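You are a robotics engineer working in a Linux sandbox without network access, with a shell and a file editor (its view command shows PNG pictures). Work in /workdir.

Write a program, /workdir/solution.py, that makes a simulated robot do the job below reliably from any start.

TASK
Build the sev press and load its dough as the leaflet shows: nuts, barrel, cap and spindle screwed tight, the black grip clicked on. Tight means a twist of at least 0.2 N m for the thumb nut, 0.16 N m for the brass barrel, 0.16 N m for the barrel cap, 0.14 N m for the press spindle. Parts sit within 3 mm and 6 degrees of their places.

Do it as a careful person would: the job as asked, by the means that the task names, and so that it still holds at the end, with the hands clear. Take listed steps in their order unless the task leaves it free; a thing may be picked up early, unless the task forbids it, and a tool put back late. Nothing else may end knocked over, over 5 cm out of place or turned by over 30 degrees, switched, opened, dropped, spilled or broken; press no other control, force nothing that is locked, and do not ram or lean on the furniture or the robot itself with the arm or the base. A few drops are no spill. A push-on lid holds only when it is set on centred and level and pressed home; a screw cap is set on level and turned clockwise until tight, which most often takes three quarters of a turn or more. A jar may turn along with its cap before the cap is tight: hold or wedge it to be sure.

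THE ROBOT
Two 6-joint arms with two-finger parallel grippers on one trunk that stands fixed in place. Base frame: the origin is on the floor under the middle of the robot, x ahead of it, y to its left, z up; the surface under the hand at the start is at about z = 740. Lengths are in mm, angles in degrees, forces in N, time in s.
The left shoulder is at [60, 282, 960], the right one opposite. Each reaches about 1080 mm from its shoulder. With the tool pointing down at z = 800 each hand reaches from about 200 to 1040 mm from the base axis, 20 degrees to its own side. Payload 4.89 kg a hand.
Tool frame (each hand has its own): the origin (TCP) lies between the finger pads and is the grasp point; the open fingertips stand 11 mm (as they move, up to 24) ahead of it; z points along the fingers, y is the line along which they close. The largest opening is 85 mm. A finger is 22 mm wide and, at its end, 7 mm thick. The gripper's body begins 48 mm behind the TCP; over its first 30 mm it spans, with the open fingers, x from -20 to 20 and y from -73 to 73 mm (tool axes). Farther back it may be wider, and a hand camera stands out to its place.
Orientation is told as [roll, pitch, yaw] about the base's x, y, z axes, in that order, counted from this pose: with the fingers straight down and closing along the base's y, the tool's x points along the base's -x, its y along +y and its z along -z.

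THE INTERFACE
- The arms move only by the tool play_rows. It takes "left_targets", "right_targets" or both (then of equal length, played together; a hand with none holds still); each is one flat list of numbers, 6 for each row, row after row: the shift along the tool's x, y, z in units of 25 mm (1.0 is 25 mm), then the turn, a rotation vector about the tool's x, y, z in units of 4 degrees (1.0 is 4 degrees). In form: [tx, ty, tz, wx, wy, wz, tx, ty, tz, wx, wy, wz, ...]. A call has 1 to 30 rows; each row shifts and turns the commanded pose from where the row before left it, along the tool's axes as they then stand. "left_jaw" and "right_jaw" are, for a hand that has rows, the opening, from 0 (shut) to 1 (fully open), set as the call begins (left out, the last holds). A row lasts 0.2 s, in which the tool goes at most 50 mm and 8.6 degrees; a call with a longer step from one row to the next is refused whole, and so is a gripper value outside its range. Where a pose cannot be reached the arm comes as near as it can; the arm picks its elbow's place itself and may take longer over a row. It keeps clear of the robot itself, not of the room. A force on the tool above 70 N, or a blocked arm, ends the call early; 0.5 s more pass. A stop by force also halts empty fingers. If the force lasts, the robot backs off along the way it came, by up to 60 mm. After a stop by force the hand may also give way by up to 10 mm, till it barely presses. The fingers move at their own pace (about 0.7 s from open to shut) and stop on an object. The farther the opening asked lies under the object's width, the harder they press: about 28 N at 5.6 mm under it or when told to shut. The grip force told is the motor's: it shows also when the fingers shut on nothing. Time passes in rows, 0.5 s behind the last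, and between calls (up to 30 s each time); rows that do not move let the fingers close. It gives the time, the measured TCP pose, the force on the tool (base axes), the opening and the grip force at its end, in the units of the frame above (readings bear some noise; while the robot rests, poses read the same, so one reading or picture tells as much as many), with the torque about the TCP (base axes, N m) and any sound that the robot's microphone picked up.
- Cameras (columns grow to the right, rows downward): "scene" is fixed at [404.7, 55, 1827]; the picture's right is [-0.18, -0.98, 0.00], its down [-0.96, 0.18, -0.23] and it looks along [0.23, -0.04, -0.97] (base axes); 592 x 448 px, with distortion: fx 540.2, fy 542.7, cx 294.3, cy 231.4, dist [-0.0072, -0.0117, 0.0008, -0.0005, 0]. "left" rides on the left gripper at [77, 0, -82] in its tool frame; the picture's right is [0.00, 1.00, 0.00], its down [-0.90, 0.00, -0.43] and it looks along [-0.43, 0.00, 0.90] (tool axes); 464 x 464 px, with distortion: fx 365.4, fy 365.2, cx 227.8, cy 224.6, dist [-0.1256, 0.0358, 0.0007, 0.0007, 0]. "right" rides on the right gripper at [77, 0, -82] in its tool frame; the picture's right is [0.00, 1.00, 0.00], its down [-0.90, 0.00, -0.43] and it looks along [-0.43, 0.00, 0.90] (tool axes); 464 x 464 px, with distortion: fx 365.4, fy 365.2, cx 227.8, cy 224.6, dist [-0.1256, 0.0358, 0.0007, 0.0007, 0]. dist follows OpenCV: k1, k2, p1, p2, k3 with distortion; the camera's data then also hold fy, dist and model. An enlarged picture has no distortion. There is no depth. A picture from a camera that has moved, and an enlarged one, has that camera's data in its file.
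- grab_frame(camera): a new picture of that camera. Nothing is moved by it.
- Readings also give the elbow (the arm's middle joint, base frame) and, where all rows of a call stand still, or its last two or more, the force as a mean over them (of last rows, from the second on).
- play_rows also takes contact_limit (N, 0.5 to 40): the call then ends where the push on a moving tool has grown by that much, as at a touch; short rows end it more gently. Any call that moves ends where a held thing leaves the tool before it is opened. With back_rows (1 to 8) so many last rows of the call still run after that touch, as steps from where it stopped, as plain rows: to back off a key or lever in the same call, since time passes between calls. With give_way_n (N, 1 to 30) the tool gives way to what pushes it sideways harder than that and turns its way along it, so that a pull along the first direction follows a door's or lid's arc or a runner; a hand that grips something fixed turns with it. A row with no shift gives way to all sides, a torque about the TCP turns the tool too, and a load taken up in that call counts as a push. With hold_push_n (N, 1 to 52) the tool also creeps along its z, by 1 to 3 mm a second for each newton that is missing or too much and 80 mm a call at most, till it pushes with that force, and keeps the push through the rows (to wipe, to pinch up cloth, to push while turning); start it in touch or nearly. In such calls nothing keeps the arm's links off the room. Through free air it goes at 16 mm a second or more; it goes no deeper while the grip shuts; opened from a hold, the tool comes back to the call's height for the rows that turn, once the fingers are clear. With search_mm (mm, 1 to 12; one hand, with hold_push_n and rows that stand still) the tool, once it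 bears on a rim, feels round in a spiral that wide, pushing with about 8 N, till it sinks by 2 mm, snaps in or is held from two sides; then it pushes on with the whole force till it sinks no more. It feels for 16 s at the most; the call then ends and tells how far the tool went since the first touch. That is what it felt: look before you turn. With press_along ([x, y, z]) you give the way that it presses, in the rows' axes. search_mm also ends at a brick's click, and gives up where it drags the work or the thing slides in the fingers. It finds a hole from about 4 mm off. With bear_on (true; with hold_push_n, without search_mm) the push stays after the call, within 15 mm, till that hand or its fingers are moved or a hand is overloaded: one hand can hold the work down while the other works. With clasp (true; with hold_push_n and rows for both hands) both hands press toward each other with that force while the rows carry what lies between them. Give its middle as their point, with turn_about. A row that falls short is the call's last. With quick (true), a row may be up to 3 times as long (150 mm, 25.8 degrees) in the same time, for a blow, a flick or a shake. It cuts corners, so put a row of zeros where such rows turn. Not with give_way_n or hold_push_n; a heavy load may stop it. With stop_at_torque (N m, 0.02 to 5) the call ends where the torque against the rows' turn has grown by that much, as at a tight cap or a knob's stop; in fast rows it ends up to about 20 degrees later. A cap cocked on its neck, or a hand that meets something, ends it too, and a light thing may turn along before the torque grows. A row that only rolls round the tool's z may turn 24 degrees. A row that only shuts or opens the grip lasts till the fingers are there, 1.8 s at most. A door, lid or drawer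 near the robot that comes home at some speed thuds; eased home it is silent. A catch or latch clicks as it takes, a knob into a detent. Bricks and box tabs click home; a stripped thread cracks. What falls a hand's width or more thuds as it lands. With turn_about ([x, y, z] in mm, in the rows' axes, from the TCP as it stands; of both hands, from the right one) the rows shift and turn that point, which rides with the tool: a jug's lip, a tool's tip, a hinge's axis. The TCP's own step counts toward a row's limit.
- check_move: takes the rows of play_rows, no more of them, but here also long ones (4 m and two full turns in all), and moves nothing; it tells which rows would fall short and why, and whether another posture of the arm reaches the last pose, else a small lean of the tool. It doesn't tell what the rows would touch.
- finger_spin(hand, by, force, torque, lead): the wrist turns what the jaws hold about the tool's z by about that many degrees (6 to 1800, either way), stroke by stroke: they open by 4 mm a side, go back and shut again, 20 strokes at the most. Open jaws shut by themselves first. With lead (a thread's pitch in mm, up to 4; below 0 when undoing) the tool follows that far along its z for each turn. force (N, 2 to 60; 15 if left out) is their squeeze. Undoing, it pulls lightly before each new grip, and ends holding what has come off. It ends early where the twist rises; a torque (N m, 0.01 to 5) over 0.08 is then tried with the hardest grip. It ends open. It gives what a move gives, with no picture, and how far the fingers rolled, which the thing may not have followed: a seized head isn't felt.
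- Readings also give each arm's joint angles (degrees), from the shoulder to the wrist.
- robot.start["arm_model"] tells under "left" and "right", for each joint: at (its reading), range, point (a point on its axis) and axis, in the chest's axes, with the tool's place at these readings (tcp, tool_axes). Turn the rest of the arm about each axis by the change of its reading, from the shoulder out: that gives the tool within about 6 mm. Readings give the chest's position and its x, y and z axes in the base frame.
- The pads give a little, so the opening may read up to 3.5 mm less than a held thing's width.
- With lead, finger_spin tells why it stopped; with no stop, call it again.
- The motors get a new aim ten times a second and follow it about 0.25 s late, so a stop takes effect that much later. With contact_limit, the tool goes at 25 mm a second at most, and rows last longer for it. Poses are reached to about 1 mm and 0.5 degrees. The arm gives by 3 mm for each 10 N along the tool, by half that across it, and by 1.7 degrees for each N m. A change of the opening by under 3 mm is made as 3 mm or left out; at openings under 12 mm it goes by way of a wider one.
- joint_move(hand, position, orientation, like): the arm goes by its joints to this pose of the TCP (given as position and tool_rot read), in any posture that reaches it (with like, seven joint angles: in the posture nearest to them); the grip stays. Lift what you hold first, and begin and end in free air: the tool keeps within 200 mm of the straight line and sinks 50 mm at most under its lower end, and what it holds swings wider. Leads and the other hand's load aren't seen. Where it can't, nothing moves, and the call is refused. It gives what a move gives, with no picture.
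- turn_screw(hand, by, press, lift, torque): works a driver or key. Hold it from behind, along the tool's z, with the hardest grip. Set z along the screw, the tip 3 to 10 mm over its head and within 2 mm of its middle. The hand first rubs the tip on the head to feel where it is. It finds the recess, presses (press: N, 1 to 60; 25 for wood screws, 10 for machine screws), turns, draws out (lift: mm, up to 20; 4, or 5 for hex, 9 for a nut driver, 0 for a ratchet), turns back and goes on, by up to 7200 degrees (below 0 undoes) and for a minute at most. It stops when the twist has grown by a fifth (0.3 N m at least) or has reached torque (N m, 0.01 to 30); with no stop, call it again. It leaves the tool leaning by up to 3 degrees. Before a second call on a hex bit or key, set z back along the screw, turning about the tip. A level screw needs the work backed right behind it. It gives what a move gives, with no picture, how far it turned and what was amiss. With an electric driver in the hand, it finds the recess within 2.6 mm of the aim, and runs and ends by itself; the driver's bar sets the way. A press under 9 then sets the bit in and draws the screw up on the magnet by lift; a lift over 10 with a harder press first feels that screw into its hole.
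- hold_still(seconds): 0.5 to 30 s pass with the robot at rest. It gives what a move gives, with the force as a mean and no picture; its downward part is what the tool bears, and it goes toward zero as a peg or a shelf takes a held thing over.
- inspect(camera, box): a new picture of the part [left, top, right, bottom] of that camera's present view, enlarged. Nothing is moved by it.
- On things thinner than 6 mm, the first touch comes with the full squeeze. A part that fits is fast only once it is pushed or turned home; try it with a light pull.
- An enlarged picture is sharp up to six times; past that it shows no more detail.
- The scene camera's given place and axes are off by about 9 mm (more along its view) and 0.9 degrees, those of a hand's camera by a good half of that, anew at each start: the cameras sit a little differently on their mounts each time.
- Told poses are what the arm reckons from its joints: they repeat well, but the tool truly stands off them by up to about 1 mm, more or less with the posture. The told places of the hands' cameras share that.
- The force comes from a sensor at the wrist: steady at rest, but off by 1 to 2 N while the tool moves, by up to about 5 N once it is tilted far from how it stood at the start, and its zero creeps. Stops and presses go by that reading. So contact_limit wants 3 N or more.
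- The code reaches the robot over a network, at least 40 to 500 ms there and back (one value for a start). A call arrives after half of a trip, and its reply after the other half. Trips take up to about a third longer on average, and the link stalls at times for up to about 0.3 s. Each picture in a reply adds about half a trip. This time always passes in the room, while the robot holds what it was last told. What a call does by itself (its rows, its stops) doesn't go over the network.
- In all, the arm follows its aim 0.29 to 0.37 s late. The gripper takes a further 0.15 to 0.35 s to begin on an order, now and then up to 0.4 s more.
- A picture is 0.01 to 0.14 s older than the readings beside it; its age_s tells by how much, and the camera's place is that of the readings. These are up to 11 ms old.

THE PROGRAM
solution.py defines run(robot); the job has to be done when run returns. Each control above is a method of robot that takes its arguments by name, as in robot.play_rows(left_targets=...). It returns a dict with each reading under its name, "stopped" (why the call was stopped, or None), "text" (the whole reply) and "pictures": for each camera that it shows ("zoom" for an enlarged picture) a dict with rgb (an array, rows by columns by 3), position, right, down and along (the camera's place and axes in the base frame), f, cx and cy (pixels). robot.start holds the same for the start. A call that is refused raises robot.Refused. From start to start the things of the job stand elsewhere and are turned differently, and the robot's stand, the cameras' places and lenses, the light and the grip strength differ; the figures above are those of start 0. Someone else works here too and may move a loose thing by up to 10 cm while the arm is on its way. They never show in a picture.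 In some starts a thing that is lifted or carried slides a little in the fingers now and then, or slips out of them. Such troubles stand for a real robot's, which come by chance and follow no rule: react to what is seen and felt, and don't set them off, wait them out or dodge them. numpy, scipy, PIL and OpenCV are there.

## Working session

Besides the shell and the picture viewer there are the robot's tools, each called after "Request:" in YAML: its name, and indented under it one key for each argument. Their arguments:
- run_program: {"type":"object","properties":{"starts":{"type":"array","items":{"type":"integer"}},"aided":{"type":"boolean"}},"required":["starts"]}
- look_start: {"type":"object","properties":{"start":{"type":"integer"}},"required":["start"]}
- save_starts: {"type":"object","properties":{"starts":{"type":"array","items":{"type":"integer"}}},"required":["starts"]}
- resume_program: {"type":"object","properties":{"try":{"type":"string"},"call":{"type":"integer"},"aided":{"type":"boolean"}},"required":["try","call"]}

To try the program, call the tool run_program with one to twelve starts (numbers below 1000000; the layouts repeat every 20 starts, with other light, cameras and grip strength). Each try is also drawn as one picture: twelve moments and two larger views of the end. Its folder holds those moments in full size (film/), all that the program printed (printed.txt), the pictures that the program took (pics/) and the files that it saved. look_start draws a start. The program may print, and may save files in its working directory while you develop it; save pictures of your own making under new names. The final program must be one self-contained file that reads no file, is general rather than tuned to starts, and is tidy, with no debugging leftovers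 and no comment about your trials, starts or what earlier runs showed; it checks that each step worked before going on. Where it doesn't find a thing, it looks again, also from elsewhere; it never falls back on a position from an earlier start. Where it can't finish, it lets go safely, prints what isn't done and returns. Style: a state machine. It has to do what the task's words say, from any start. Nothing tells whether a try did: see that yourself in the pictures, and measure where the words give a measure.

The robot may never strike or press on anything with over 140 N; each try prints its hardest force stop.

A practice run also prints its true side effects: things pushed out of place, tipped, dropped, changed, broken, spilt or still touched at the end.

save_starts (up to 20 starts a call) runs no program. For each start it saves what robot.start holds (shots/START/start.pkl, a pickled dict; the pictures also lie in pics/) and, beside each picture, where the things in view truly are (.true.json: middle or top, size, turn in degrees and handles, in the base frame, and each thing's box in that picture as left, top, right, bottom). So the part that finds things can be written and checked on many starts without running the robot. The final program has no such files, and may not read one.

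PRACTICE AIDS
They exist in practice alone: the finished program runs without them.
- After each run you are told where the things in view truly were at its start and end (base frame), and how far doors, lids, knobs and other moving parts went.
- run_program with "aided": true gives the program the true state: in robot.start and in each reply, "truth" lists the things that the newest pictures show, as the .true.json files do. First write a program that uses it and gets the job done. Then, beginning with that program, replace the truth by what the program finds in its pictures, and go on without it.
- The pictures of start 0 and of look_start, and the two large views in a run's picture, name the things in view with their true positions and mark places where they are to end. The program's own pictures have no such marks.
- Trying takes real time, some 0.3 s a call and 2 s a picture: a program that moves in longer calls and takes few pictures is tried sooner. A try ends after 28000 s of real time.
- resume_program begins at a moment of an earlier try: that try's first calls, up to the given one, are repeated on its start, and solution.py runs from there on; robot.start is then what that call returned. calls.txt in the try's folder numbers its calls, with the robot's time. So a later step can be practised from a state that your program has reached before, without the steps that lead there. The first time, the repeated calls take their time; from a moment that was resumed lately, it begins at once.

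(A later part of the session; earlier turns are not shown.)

```bash
cd /workdir && cat src/f_world.py src/h_plan.py; cat st.py; cat t44.py
```

```text
# ---------------------------------------------------------------- the room, and ways through it

BODY_BALLS = np.array([(0, y, -66, 24) for y in (-52, -26, 0, 26, 52)]
                      + [(0, 0, z, 46) for z in range(-115, -290, -29)]
                      + [(83, 0, -96, 29), (55, 0, -108, 16), (-45, 0, -103, 29)], float)
JOINT_RADIUS, FREE_AIR = 62.0, 12.0
OVER_ALL_PARTS = TABLE_HEIGHT + 76  # no loose part reaches higher, wherever it may have been moved


@functools.lru_cache(maxsize=None)
def hand_balls(opening):
    """The hand as balls (x, y, z, radius) in the tool's frame."""
    blocks = finger_blocks(opening)
    points = np.vstack([block.surface(4 if k % 3 == 0 else 9) for k, block in enumerate(blocks)])
    return np.vstack([np.c_[points, np.zeros(len(points))], BODY_BALLS])


class World:
    """What is known of the things on the table."""

    def __init__(self):
        self.press = Item(BASE, Pose())  # all that is built so far, as one thing
        self.built = [(BASE, np.zeros(3))]  # each of its parts, and where that sits in the base's frame
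        self.loose, self.furniture, self.cloths = [], [], None

    @property
    def fitted(self):
        return [Item(shape, self.press.pose @ Pose(at)) for shape, at in self.built]

    @property
    def things(self):
        return self.fitted + self.loose + self.furniture

    def set_built(self, built):
        self.built = built
        solids = [solid.shifted(offset) for part, offset in self.built for solid in part.solids]
        self.press = Item(Shape("press", "red", solids, 3.0, 360), self.press.pose)

    def around(self, part):
        return in_the_way([item for item in self.things if item is not part], part.middle)

    def is_on_press(self, part):
        return np.linalg.norm((part.middle - self.press.pose.p)[:2]) < BASE.radius

    def ground_under(self, part):
        """The height of the board that the part lies wholly on, or else of the table."""
        shadow = part.cloud * [1, 1, 0] + (TABLE_HEIGHT + 1) * EZ
        on_board = any(item.shape is BOARD and item.distance(shadow).max() < 0 for item in self.furniture)
        return TABLE_HEIGHT + BOARD.height * on_board

    def gap(self, points, radii, but=None, floor=TABLE_HEIGHT):
        """The least distance from these balls to anything, up to a little over FREE_AIR."""
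        least = min((points[:, 2] - radii).min() - floor, 2 * FREE_AIR)
        if self.cloths:
            least = min(least, max((self.cloths.distance(points) - radii).min(), 1.0))
        for item in self.things:
            close = item.gap(points) - radii < least
            if item is not but and close.any():
                least = min(least, (item.distance(points[close]) - radii[close]).min())
        return least

    def clearance(self, arm, poses, opening, load=None, but=None, floor=TABLE_HEIGHT):
        """How near the hand comes to anything at these poses; negative also if one is out of reach."""
        postures = [arm.posture(pose) for pose in poses]
        if min(posture.margin for posture in postures) < 0:
            return -100.0
        balls = hand_balls(round(opening))
        if load is not None:
            points = load.cloud[::3]
            balls = np.vstack([balls, np.c_[points, np.zeros(len(points))]])
        points = [pose.apply(balls[:, :3]) for pose in poses] + [posture.joints for posture in postures]
        radii = np.r_[np.tile(balls[:, 3], len(poses)), [JOINT_RADIUS] * 2 * len(poses)]
        return self.gap(np.vstack(points), radii, but, floor)

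    def route(self, arm, start, goal, opening, shift):
        """Poses that lead to the goal: straight if that is free, else up, across and down."""
        def clearance(a, b):
            far = np.linalg.norm((b.p - a.p)[:2]) > 115
            return self.clearance(arm, [a] + arm.line(a, b, 14), opening, arm.load,
                                  floor=OVER_ALL_PARTS if far else TABLE_HEIGHT)

        def raised(pose, height, drawn_in, upright):
            inward = unit((arm.column - pose.p) * [1, 1, 0]) * drawn_in
            R = swing(pose.axis, -EZ) @ pose.R if upright else pose.R
            return Pose([*(pose.p + inward)[:2], max(height, pose.p[2])], R)

        if clearance(start, goal) >= FREE_AIR:
            return arm.line(start, goal, shift)
        leaving, arriving = (min(clearance(pose, pose), FREE_AIR) - 3 for pose in (start, goal))
        for upright, drawn_in in itertools.product((False, True), (0, 25, 60, 110)):
            for height in np.arange(min(start.p[2], goal.p[2]) + 15, TABLE_HEIGHT + 400, 20):
                up, down = (raised(pose, height, drawn_in, upright) for pose in (start, goal))
                if (clearance(up, down) >= FREE_AIR and clearance(start, up) >= leaving
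                        and clearance(down, goal) >= max(arriving, -5)):
                    corners = start, up, down, goal
                    legs = [arm.line(a, b, shift) for a, b in zip(corners, corners[1:]) if not a.near(b, 0.01, 0.01)]
                    return [pose for leg in legs for pose in leg + leg[-1:]]  # a pause keeps each corner sharp
        raise Setback("there is no free way for the hand")

    def travel(self, arm, goal, opening=None):
        """Goes to the goal by a free way."""
        poses = self.route(arm, arm.pose, goal, max(arm.opening, opening or 0), 36 if arm.load else ROW_SHIFT)
        stopped = arm.follow(poses, opening)
        if stopped:
            raise Setback(f"a move was stopped ({stopped})")
        if not arm.pose.near(goal, 8, 4):
            arm.missed.append(goal)
            raise Setback("the arm does not get there")

    def viewpoints(self, arm, point, height, spins):
        """Poses above the point from which the camera sees it, at as many of these spins as are free."""
        best = []
        outward = unit((point - arm.column) * [1, 1, 0])
        for lift, drawn_in, lean in ((0, 0, 0), (30, 0, 0), (0, 25, 12), (40, 35, 12), (70, 50, 20), (110, 70, 25)):
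            pose = Pose(point + (height + lift) * EZ - drawn_in * outward,
                        turn(np.cross(outward, EZ), lean) @ TOOL_DOWN)
            poses = [arm.spun(pose, spin) for spin in spins]
            poses = [pose for pose in poses if arm.posture(pose).margin > 8
                     and self.clearance(arm, [pose], FULL_OPENING, floor=OVER_ALL_PARTS) >= FREE_AIR]
            if len(poses) == len(spins):
                return poses
            best = max(best, poses, key=len)
        if not best:
            raise Setback("there is no place to look from")
        return best

    def free_spots(self, arms, radius):
        """Places on the bare table that both hands reach, with that much room; the handiest first."""
        spots = np.array([(x, y, TABLE_HEIGHT + 5) for x in range(380, 700, 20) for y in range(-300, 460, 20)])
        obstacles = self.things + ([self.cloths] if self.cloths else [])
        room = np.min([thing.distance(spots) for thing in obstacles], axis=0) - radius
        merit = np.minimum(room, 80) - 0.25 * np.linalg.norm(spots - self.press.pose.p, axis=1)
        return [spots[k] - 5 * EZ for k in np.argsort(-merit) if room[k] > 25
                and all(arm.posture(Pose(spots[k] + 120 * EZ, TOOL_DOWN)).margin > 30 for arm in arms)]


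# ---------------------------------------------------------------- the leaflet's steps, and plans for them

Thread = collections.namedtuple("Thread", "pitch turns tight")
Band = collections.namedtuple("Band", "width height depth")  # where the pads take a part, and how deep at best
Grasp = collections.namedtuple("Grasp", "pose hold band opening")


class Step:
    """A part to fit. Heights are those of its foot over the table: entry is where it first meets its seat,
    rest where it sits when only set on, home where it ends. lean is how far the hand may lean from the
    part's axis, drop how far the part may slide home by itself, and over the unfastened part below it."""

    def __init__(self, shape, seat, entry, rest, home=None, at=(0, 0, 0), lean=0, drop=0.0, thread=None, over=None):
        self.shape, self.seat, self.at = shape, seat, np.array(at, float)
        self.entry, self.rest, self.home = entry, rest, home or rest
        self.lean, self.drop, self.thread, self.over = lean, drop, thread, over


STEPS = [
    Step(DISH, BASE, 16, 12, drop=3),
    *[Step(SLEEVE, BASE, 68, 12, at=at, lean=60, drop=30, over=DISH) for at in STUDS],
    Step(CRADLE, BASE, 68, 54, drop=3, over=DISH),
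    *[Step(NUT, BASE, 68, 68, 62, at=at, thread=Thread(1.25, 4, 0.2)) for at in STUDS],
    Step(DIE, CRADLE, 68, 62, drop=3),
    Step(BARREL, CRADLE, 74, 69, 63, thread=Thread(3, 2, 0.16), over=DIE),
    Step(DOUGH, BARREL, 128.5, 65, drop=47),
    Step(PISTON, BARREL, 128.5, 103, drop=19),
    Step(CAP, BARREL, 128.5, 128, 121.5, thread=Thread(3, 2, 0.16)),
    Step(SPINDLE, CAP, 143.5, 140, 126, lean=65, thread=Thread(4, 3.5, 0.14)),
    Step(GRIP, SPINDLE, 194, 185, 184, lean=10)]

BANDS = {
    DISH: [Band(74, 18, 6)], SLEEVE: [Band(18, 33, 9), Band(18, 21, 9)],
    CRADLE: [Band(68, 5, 3.3), Band(56, 11.6, 2.4)], NUT: [Band(25.8, 9.5, 5)],
    DIE: [Band(48.8, 9.5, 2.6), Band(48.8, 4, 3)],
    BARREL: [Band(49.4, 48, 10), Band(49.4, 34, 10)], DOUGH: [Band(38, 30, 6), Band(38, 19, 9)],
    PISTON: [Band(41, 16.5, 4), Band(41, 11, 6)], CAP: [Band(58, 7, 5), Band(25, 17, 4)],
    SPINDLE: [Band(25.4, 51.5, 5), Band(10, 32, 5), Band(10, 63.5, 4), Band(10, 16, 5)], GRIP: [Band(55, 19, 8)]}
APPROACH, RELEASE_ROOM = 35.0, 9.0


def cheapest(options, further_cost):
    """Of (cost, option) pairs, the option that costs least in all; None if all cost infinitely much."""
    best, least = None, np.inf
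    for cost, option in sorted(options, key=lambda pair: pair[0]):
        if cost > least - 0.7:
            break
        total = cost + further_cost(option)
        if total < least:
            best, least = option, total
    return best


def posture_cost(arm, pose, spin):
    posture = arm.posture(pose)
    if posture.margin < 4 or any(pose.near(missed, 60, 14) for missed in arm.missed):
        return np.inf
    return max(30 - posture.margin, 0) / 8 + abs(posture.spin - spin) / 120 + max(abs(posture.spin) - 150, 0) / 5


def backed_off(pose, distance):
    return pose.moved(-distance * pose.axis)


def coaxial_pose(shape, foot):
    """The tool straight over an upright part, ready to take it."""
    band = BANDS[shape][0]
    return Pose(foot + (band.height - band.depth + fingertip_lead(band.width)) * EZ, TOOL_DOWN)


def stances(item):
    """The poses that fit what was seen: a round part has no yaw, and some have no right end."""
    shape, axis = item.shape, item.pose.axis
    if shape.period:
        return [item.pose]
    axes = [end for end in (axis, -axis) if end[2] > -0.4] if shape in REVERSIBLE else [axis]
    return [Pose(item.middle - end * shape.height / 2, turn(EZ, bearing(end)) @ turn(EY, angle_between(end, EZ)))
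            for end in axes]


def pad_spots(band, lean):
    """Where on the pads a part may be taken, as (cost, depth, aside). Across its axis it needs more depth."""
    across = min(abs(lean), 180 - abs(lean))
    depths = [band.depth] + [depth for depth in (6, 3, 2, 1) if depth < band.depth - 0.9 and across < 25 * depth + 30]
    return [(band.depth - depth + 0.3 * abs(aside), depth, aside)
            for depth in depths for aside in ((0, -4, 4, -6.5, 6.5) if across else (0,))]


def plan_grasp(world, arm, item, end_tilt, most_lean, usable):
    """The best grasp that lets the part be put down at that tilt, and that usable(load, band) accepts."""
    shape, options, verdicts, spin = item.shape, [], {}, arm.spin
    leans = [lean for lean in (*range(-150, 151, 10), -135, 135) if abs(abs(lean) - end_tilt) <= most_lean]
    for pose, lean, side in itertools.product(stances(item), leans, range(0, 360, 15)):
        R = turn(EZ, side) @ turn(EY, lean) @ TOOL_DOWN
        tool = Pose(item.middle + 10 * EZ, pose.R @ R)
        if tool.tilt < 122 or abs(tool.R[2, 1]) > 0.55:
            continue
        cost = 0.003 * ((180 - tool.tilt) ** 2 + (abs(lean) - end_tilt) ** 2) + posture_cost(arm, tool, spin)
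        for rank, band in enumerate(BANDS[shape] if np.isfinite(cost) else []):
            tipping = 0.8 * abs(band.height - shape.height / 2) if shape is DOUGH and abs(lean) > 20 else 0
            for (extra, depth, aside), room in itertools.product(pad_spots(band, lean), (14, 8)):
                hold = Pose([aside, 0, fingertip_lead(band.width) - depth]) @ Pose(band.height * EZ, R).inverse()
                grasp = Grasp(pose, hold, band, min(band.width + room, FULL_OPENING))
                kind = band, lean, depth, aside, side if shape is CRADLE else 0
                options.append((cost + 4 * rank + tipping + extra + (14 - room) / 3, (grasp, kind)))

    def further_cost(option):
        grasp, kind = option
        load, tool = Item(shape, grasp.hold), grasp.pose @ grasp.hold.inverse()
        if kind not in verdicts and load.distance(hand_balls(round(grasp.band.width + 3))[:, :3]).min() < 0:
            verdicts[kind] = False
        if verdicts.get(kind) is False:
            return np.inf
        shut = world.clearance(arm, [tool], grasp.band.width, but=item)
        if shut < 0.4:
            return np.inf
        wide = world.clearance(arm, [backed_off(tool, back) for back in (0, 10, 22, APPROACH)], grasp.opening)
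        if wide < 0.8:
            return np.inf
        if kind not in verdicts:
            verdicts[kind] = bool(usable(load, grasp.band))
        return 2 * max(5 - wide, 0) + 3 * max(1.5 - shut, 0) if verdicts[kind] else np.inf

    best = cheapest(options, further_cost)
    return best and best[0]


def least_lift(world, arm, tool, width, most):
    """How far above that pose the hand has to stop, to hold and to open. None if that is more than most."""
    def gap(lift):
        return min(world.clearance(arm, [tool.moved(lift * EZ)], opening)
                   for opening in (width, min(width + RELEASE_ROOM, FULL_OPENING)))

    lift, room = most, gap(most)
    if room < 0.4:
        return None
    while lift > 0:
        lower = max(lift - max(room - 0.5, 0.5), 0)
        room = gap(lower)
        if room < 0.4:
            break
        lift = lower
    return lift


def hover_height(world, step):
    """From here the camera sees past the part in the hand to its seat."""
    return max(step.entry + min(12 + 1.2 * step.shape.radius, 42), world.press.shape.height + 20)


def perches(step):
    """Where on the press, in its own frame, the part may have come to rest after a fall."""
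    on_base = [56 * heading(angle) + 10 * EZ for angle in range(0, 360, 45)]
    return [step.at + step.rest * EZ, step.at + step.entry * EZ, 14 * EZ, *on_base]


def first_turn(load):
    """How far a part is turned to start its thread; a leaning hand has less room for that."""
    return 90 if load.pose.tilt > 170 else 45


def reaches(arm, point):
    return arm.posture(arm.spun(Pose(point + 70 * EZ, TOOL_DOWN), 0)).margin > 8


def can_finish(world, arm, step):
    """Whether the hand reaches straight down on the part from above its seat."""
    above = coaxial_pose(step.shape, world.press.pose.apply(step.at + hover_height(world, step) * EZ))
    return arm.posture(arm.spun(above, 0)).margin > 6


def plan_fitting(world, arm, step, load, width):
    """The tool's pose with the held part over its seat, or None if this hand cannot fit it so."""
    if not can_finish(world, arm, step):
        return None
    foot, hover, spin = world.press.pose.apply(step.at + step.rest * EZ), hover_height(world, step), arm.spin
    options = []
    for yaw in range(0, 360, 120 if step.shape is CRADLE else 15):
        turns = np.linspace(0, first_turn(load), 4) if step.thread else [0]
        tools = [Pose(foot, turn(EZ, yaw - turned) @ world.press.pose.R) @ load.pose.inverse() for turned in turns]
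        above = tools[0].moved((hover - step.rest) * EZ)
        spins = [arm.posture(tool).spin for tool in tools]
        if np.ptp(spins) < 180:
            options.append((posture_cost(arm, above, spin), (above, tools)))

    def further_cost(option):
        above, tools = option
        lift = least_lift(world, arm, tools[0], width, step.drop)
        if lift is None or world.clearance(arm, [above], width) < FREE_AIR:
            return np.inf
        poses = [tool.moved(lift * EZ) for tool in tools]
        poses += [backed_off(poses[-1], back) for back in (15, APPROACH)]
        room = world.clearance(arm, poses, min(width + RELEASE_ROOM, FULL_OPENING))
        return 0.2 * lift + 0.6 * max(5 - room, 0) * (lift < 1) if room > 0.4 else np.inf

    best = cheapest([option for option in options if np.isfinite(option[0])], further_cost)
    return best and best[0]


def resting_tilts(shape):
    """The tilts at which a part may be set down, the more useful first. A flat part that is stood on its rim
    falls the right way up; the cap is top-heavy, and has to lean farther for that."""
    if shape is SPINDLE:
        return [79]
    return [0, 65, 67] if shape is CAP else [0, 90 if shape.can_lie else 72]


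def topples(shape, tilt):
    return not shape.can_lie and 20 < tilt < 160


def plan_setting_down(world, arm, spots, load, width, tilt, short):
    """The tool's pose that sets the held part on a free spot at that tilt, or None. The hand may have to
    stop that much short of the pose."""
    pitch = min(np.arange(-70, 71.0), key=lambda pitch: 0.05 * abs(pitch) + abs(
        angle_between(tool_rotation(0, pitch) @ load.pose.axis, EZ) - tilt))
    options, spin = [], arm.spin
    for (rank, spot), yaw in itertools.product(enumerate(spots[:8:2]), range(0, 360, 30)):
        tool = Pose(R=tool_rotation(yaw, pitch))
        part = Item(load.shape, tool @ load.pose)
        tool = tool.moved(spot - [*part.middle[:2], part.lowest])
        if abs(part.pose.tilt - tilt) < 6:
            turned_away = 5 * load.shape.can_lie * part.pose.axis[0]  # it is taken anew from its top end
            options.append((rank + turned_away + posture_cost(arm, tool.moved(20 * EZ), spin), tool))

    def further_cost(tool):
        lift = least_lift(world, arm, tool, width, short + 8 * topples(load.shape, tilt))
        if lift is None:
            return np.inf
        withdrawn = backed_off(tool.moved(lift * EZ), APPROACH)
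        free = world.clearance(arm, [tool.moved(40 * EZ), withdrawn.moved(40 * EZ)], FULL_OPENING) > FREE_AIR
        return lift if free and world.clearance(arm, [withdrawn], FULL_OPENING) > 3 else np.inf

    return cheapest([option for option in options if np.isfinite(option[0])], further_cost)
exec(open('data.py').read())
ALL={s.name:s for s in list(globals().values()) if isinstance(s,Shape)}
class R0:
    def __init__(s,D): s.start={**D['readings'],**D['start'],'pictures':D['lens']}
def job_of(f):
    D=pickle.load(open(f,'rb'));job=Job(R0(D))
    I=lambda t:t and Item(ALL[t[0]],Pose(t[1],t[2]),t[3]);w=job.world
    w.press.pose=Pose(*D['press'])
    for n,a in D['built'][1:]: w.add_to_press(ALL[n],a)
    w.loose,w.furniture=list(map(I,D['loose'])),list(map(I,D['furniture']));w.cloths=Heaps.__new__(Heaps);vars(w.cloths).update(D['cloths'])
    job.steps=job.steps[-D['left']:];A={a.name:a for a in job.arms};job.arm=A[D['arm']];job.parked={A[n] for n in D['parked']};job.calibrated=True
    return job
def gs(g): return g and f"tool{180-(g.pose@g.hold.inverse()).tilt:.0f} lean{180-g.hold.tilt:.0f} w{g.band.width} h{g.band.height} pad{g.hold.apply(g.band.height*EZ).round(1)} open{g.opening:.0f}"
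exec(open('ov.py').read().split("if __name__")[0].split('\n',1)[1])
def brief(it): return f"{it.shape.name} sc{it.score:.2f} su{it.support:.0f} p{it.pose.p.round(1).tolist()} m{it.middle.round().tolist()} tilt{it.pose.tilt:.1f} yaw{bearing(it.pose.R[:,0]):.1f}"
exec(open('st.py').read())
job=job_of('runs/027_start139/state491.pkl');w=job.world;arm=job.arms[1]
spots=w.free_spots(job.arms,CAP.reach);print([s[:2].tolist() for s in spots[:8:2]])
band=BANDS[CAP][0]
for lean in (140,-140,130,-130):
  for aside in (0,6.5,-6.5):
    R=turn(EY,lean)@TOOL_DOWN
    load=Item(CAP,Pose([aside,0,fingertip_lead(58)-5])@Pose(7*EZ,R).inverse())
    for tilt in (62,65):
        pitch = min(np.arange(-80, 81.0), key=lambda pitch: 0.05 * abs(pitch) + abs(angle_between(tool_rotation(0, pitch) @ load.pose.axis, EZ) - tilt))
        out=[]
        for yaw in range(0,360,30):
            tool = Pose(R=tool_rotation(yaw, pitch));part = Item(CAP, tool @ load.pose);tool = tool.moved(spots[0] - [*part.middle[:2], part.lowest])
            m=arm.posture(tool.moved(20*EZ)).margin
            if m>0:
                l=least_lift(w,arm,tool,58,60);wd=backed_off(tool.moved((l or 0)*EZ),35)
                out.append((yaw,round(m),l and round(l,1),round(w.clearance(arm,[wd],85),1),round(w.clearance(arm,[tool.moved(40*EZ),wd.moved(40*EZ)],85),1)))
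        print(lean,aside,tilt,pitch,out)
```

```bash
cd /workdir && cat lg.sh; ls runs/030_start160 | head -50; grep -n "spindle" runs/030_start160/log.txt | head -80 | cut -c1-220
```

```text
#!/bin/bash
# lg.sh DIR FROM TO : log lines between two call numbers
awk -v a=$2 -v b=$3 '/^   [0-9]+ t/{n=$1} /^#/{match($0,/call[0-9]+/);n=substr($0,RSTART+4,RLENGTH-4)} n+0>=a && n+0<=b && !/^    [a-z]/' /workdir/runs/$1/log.txt | sed 's/stopped in row//; s/; the commanded.*//; s/the force on the tool changed by as much.*/touch/; s/(right hand)//; s/(left hand)//; s/, /,/g' | cut -c1-${4:-210}
calls.txt
film
film.png
log.txt
pics
printed.txt
solution.py
state113.pkl
state125.pkl
state162.pkl
state174.pkl
state187.pkl
state247.pkl
state258.pkl
state267.pkl
state333.pkl
state342.pkl
state377.pkl
state400.pkl
state437.pkl
state447.pkl
state45.pkl
state457.pkl
state466.pkl
state490.pkl
state503.pkl
state516.pkl
state526.pkl
state55.pkl
state563.pkl
state573.pkl
state595.pkl
state67.pkl
state76.pkl
state796.pkl
state853.pkl
state862.pkl
views.pkl
46:    press spindle sc0.62 su208 p[843.6, -168.4, 751.8] tilt77.4 yaw128.0 
50:    spindle holder sc1.00 su0 p[728.8, -235.2, 739.9] tilt0.0 yaw-0.1 
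137:    press spindle sc0.49 su80 p[835.5, -161.1, 754.2] tilt92.1 yaw-98.7 
142:    spindle holder sc1.00 su0 p[728.8, -235.3, 739.9] tilt0.0 yaw-0.1 
208:    press spindle sc0.42 su59 p[843.7, -158.9, 751.3] tilt85.6 yaw150.1 
213:    spindle holder sc1.00 su0 p[728.9, -235.2, 739.9] tilt0.0 yaw-0.1 
305:    press spindle sc0.66 su230 p[842.6, -169.0, 753.3] tilt79.3 yaw55.0 
309:    spindle holder sc1.00 su0 p[728.8, -235.1, 739.9] tilt0.0 yaw-0.1 
402:    press spindle sc0.64 su220 p[842.8, -168.8, 753.3] tilt78.8 yaw90.2 
407:    spindle holder sc1.00 su0 p[729.0, -235.2, 739.9] tilt0.0 yaw-0.1 
723:    press spindle sc0.37 su42 p[805.9, -152.6, 745.8] tilt68.8 yaw-18.1 
728:    spindle holder sc1.00 su0 p[728.8, -235.3, 739.9] tilt0.0 yaw-0.1 
779:# locate press spindle call595 t1051.3
782:  > locate.recognise v[597, 599] press spindle sc0.29 su12 p[819.0, -156.5, 739.7] tilt75.6 yaw25.7 TRUE [857.0, -136.0, 760.0] tilt79 z[738.0, 781.0]
784:# recover press spindle call599 t1056.5
787:# survey press spindle call601 t1062.7
807:    press spindle sc0.42 su97 p[870.7, -70.6, 764.9] tilt84.1 yaw-152.2 
808:    press spindle sc0.41 su40 p[708.6, 36.4, 760.3] tilt81.9 yaw31.5 
812:    spindle holder sc1.00 su0 p[728.8, -235.1, 739.9] tilt0.0 yaw-0.1 
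815:# locate press spindle call626 t1083.8
819:  > locate.recognise v[629, 631] press spindle sc0.09 su-0 p[723.0, 102.3, 739.3] tilt70.1 yaw-78.7
821:# recover press spindle call631 t1122.4
824:# survey press spindle call633 t1132.8
844:    press spindle sc0.44 su85 p[880.5, -72.1, 754.5] tilt92.9 yaw70.4 
845:    press spindle sc0.36 su38 p[720.6, 60.5, 777.0] tilt84.7 yaw-49.3 
849:    spindle holder sc1.00 su0 p[729.0, -235.3, 739.9] tilt0.0 yaw-0.1 
852:# locate press spindle call658 t1153.4
856:  > locate.recognise v[661, 663] press spindle sc0.39 su22 p[712.6, 49.8, 773.7] tilt73.3 yaw-100.0
858:# recover press spindle call663 t1191.0
861:# survey press spindle call665 t1200.3
881:    press spindle sc0.38 su42 p[852.2, -157.7, 755.0] tilt79.1 yaw111.9 
882:    press spindle sc0.46 su28 p[744.5, 65.7, 777.2] tilt91.9 yaw168.0 
886:    spindle holder sc1.00 su0 p[728.8, -235.3, 739.8] tilt0.1 yaw0.0 
889:# locate press spindle call690 t1222.0
893:  > locate.recognise v[693, 695] press spindle sc0.25 su13 p[773.7, 36.2, 779.3] tilt95.6 yaw-0.1
895:# recover press spindle call695 t1260.3
898:# survey press spindle call697 t1270.3
918:    press spindle sc0.38 su43 p[865.8, -106.5, 752.6] tilt75.1 yaw-130.0 
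919:    press spindle sc0.38 su27 p[784.1, 41.1, 775.9] tilt81.1 yaw-177.9 
923:    spindle holder sc1.00 su0 p[728.9, -235.2, 739.9] tilt0.0 yaw-0.1 
926:# locate press spindle call722 t1291.0
930:  > locate.recognise v[725, 727] press spindle sc0.38 su16 p[759.8, 56.9, 780.3] tilt2.3 yaw-0.0
932:# recover press spindle call727 t1329.0
935:# survey press spindle call729 t1339.9
955:    press spindle sc0.41 su73 p[882.6, -62.4, 752.6] tilt81.6 yaw-154.4 
956:    press spindle sc0.33 su8 p[756.5, -12.7, 763.5] tilt80.3 yaw-171.2 
960:    spindle holder sc1.00 su0 p[729.0, -235.2, 739.9] tilt0.0 yaw-0.1 
963:# locate press spindle call754 t1360.5
967:  > locate.recognise v[757, 759] press spindle sc0.32 su9 p[762.3, 3.7, 759.7] tilt97.9 yaw-0.3
969:# recover press spindle call759 t1398.1
972:# survey press spindle call761 t1407.5
992:    press spindle sc0.57 su154 p[852.7, -169.9, 755.6] tilt80.9 yaw38.3 
996:    spindle holder sc1.00 su0 p[729.0, -235.3, 739.8] tilt0.0 yaw-0.0 
999:# locate press spindle call786 t1426.7
1003:  > locate.recognise v[789, 791] press spindle sc0.71 su154 p[850.1, -168.4, 752.2] tilt79.2 yaw80.1 TRUE [857.0, -136.0, 760.0] tilt79 z[738.0, 781.0]
1004:# pick press spindle call791 t1465.2
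1007:  > pick.fit v[789, 791, 793] press spindle sc0.73 su233 p[849.8, -168.5, 752.7] tilt79.1 yaw79.6 TRUE [857.0, -136.0, 760.0] tilt79 z[738.0, 781.0]
1008:  > pick.fit v[793] press spindle sc0.70 su85 p[849.6, -168.4, 752.6] tilt78.6 yaw79.6 TRUE [857.0, -136.0, 760.0] tilt79 z[738.0, 781.0]
1012:# fit_part press spindle call796 t1476.6
1014:  > see_load.fit v[798] press spindle sc0.61 su60 p[742.2, 35.5, 911.1] tilt0.6 yaw52.9 TRUE [743.0, 35.0, 945.0] tilt1 z[910.0, 979.0]
1015:  > see_load.best_fit v[798] press spindle sc0.62 su61 p[742.6, 36.4, 911.2] tilt1.0 yaw52.9 TRUE [743.0, 35.0, 945.0] tilt1 z[910.0, 979.0]
1022:# start_thread press spindle call803 t1489.1
1031:# fit_part press spindle call811 t1521.9
1033:  > see_load.fit v[813] press spindle sc0.48 su36 p[741.8, 36.1, 911.1] tilt0.7 yaw22.4 TRUE [744.0, 36.0, 946.0] tilt7 z[910.0, 982.0]
1034:  > see_load.best_fit v[813] press spindle sc0.65 su65 p[743.8, 37.7, 912.1] tilt4.5 yaw21.5 TRUE [744.0, 36.0, 946.0] tilt7 z[910.0, 982.0]
1041:# start_thread press spindle call818 t1531.4
1051:# check press spindle call827 t1552.3
1054:  > see_seated.best_fit v[829] press spindle sc0.65 su64 p[743.0, 34.9, 879.8] tilt0.2 yaw7.7 TRUE [744.0, 35.0, 913.0] tilt0 z[879.0, 947.0]
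1055:# screw press spindle call830 t1554.8
1076:# check press spindle call850 t1603.9
1079:  > see_seated.best_fit v[852] press spindle sc0.63 su59 p[742.8, 35.0, 867.1] tilt0.3 yaw7.7 TRUE [744.0, 35.0, 900.0] tilt0 z[866.0, 934.0]
1080:# next_step press spindle call853 t1605.5
1129:    spindle holder sc1.00 su0 p[728.7, -235.2, 739.9] tilt0.0 yaw-0.1 
1164:    spindle holder sc1.00 su0 p[729.0, -235.3, 739.9] tilt0.0 yaw-0.1 
1185:  > see_seat.fit v[940] press spindle sc0.63 su48 p[743.3, 35.1, 866.3] tilt0.0 yaw7.7 TRUE [744.0, 35.0, 900.0] tilt0 z[866.0, 934.0]
```

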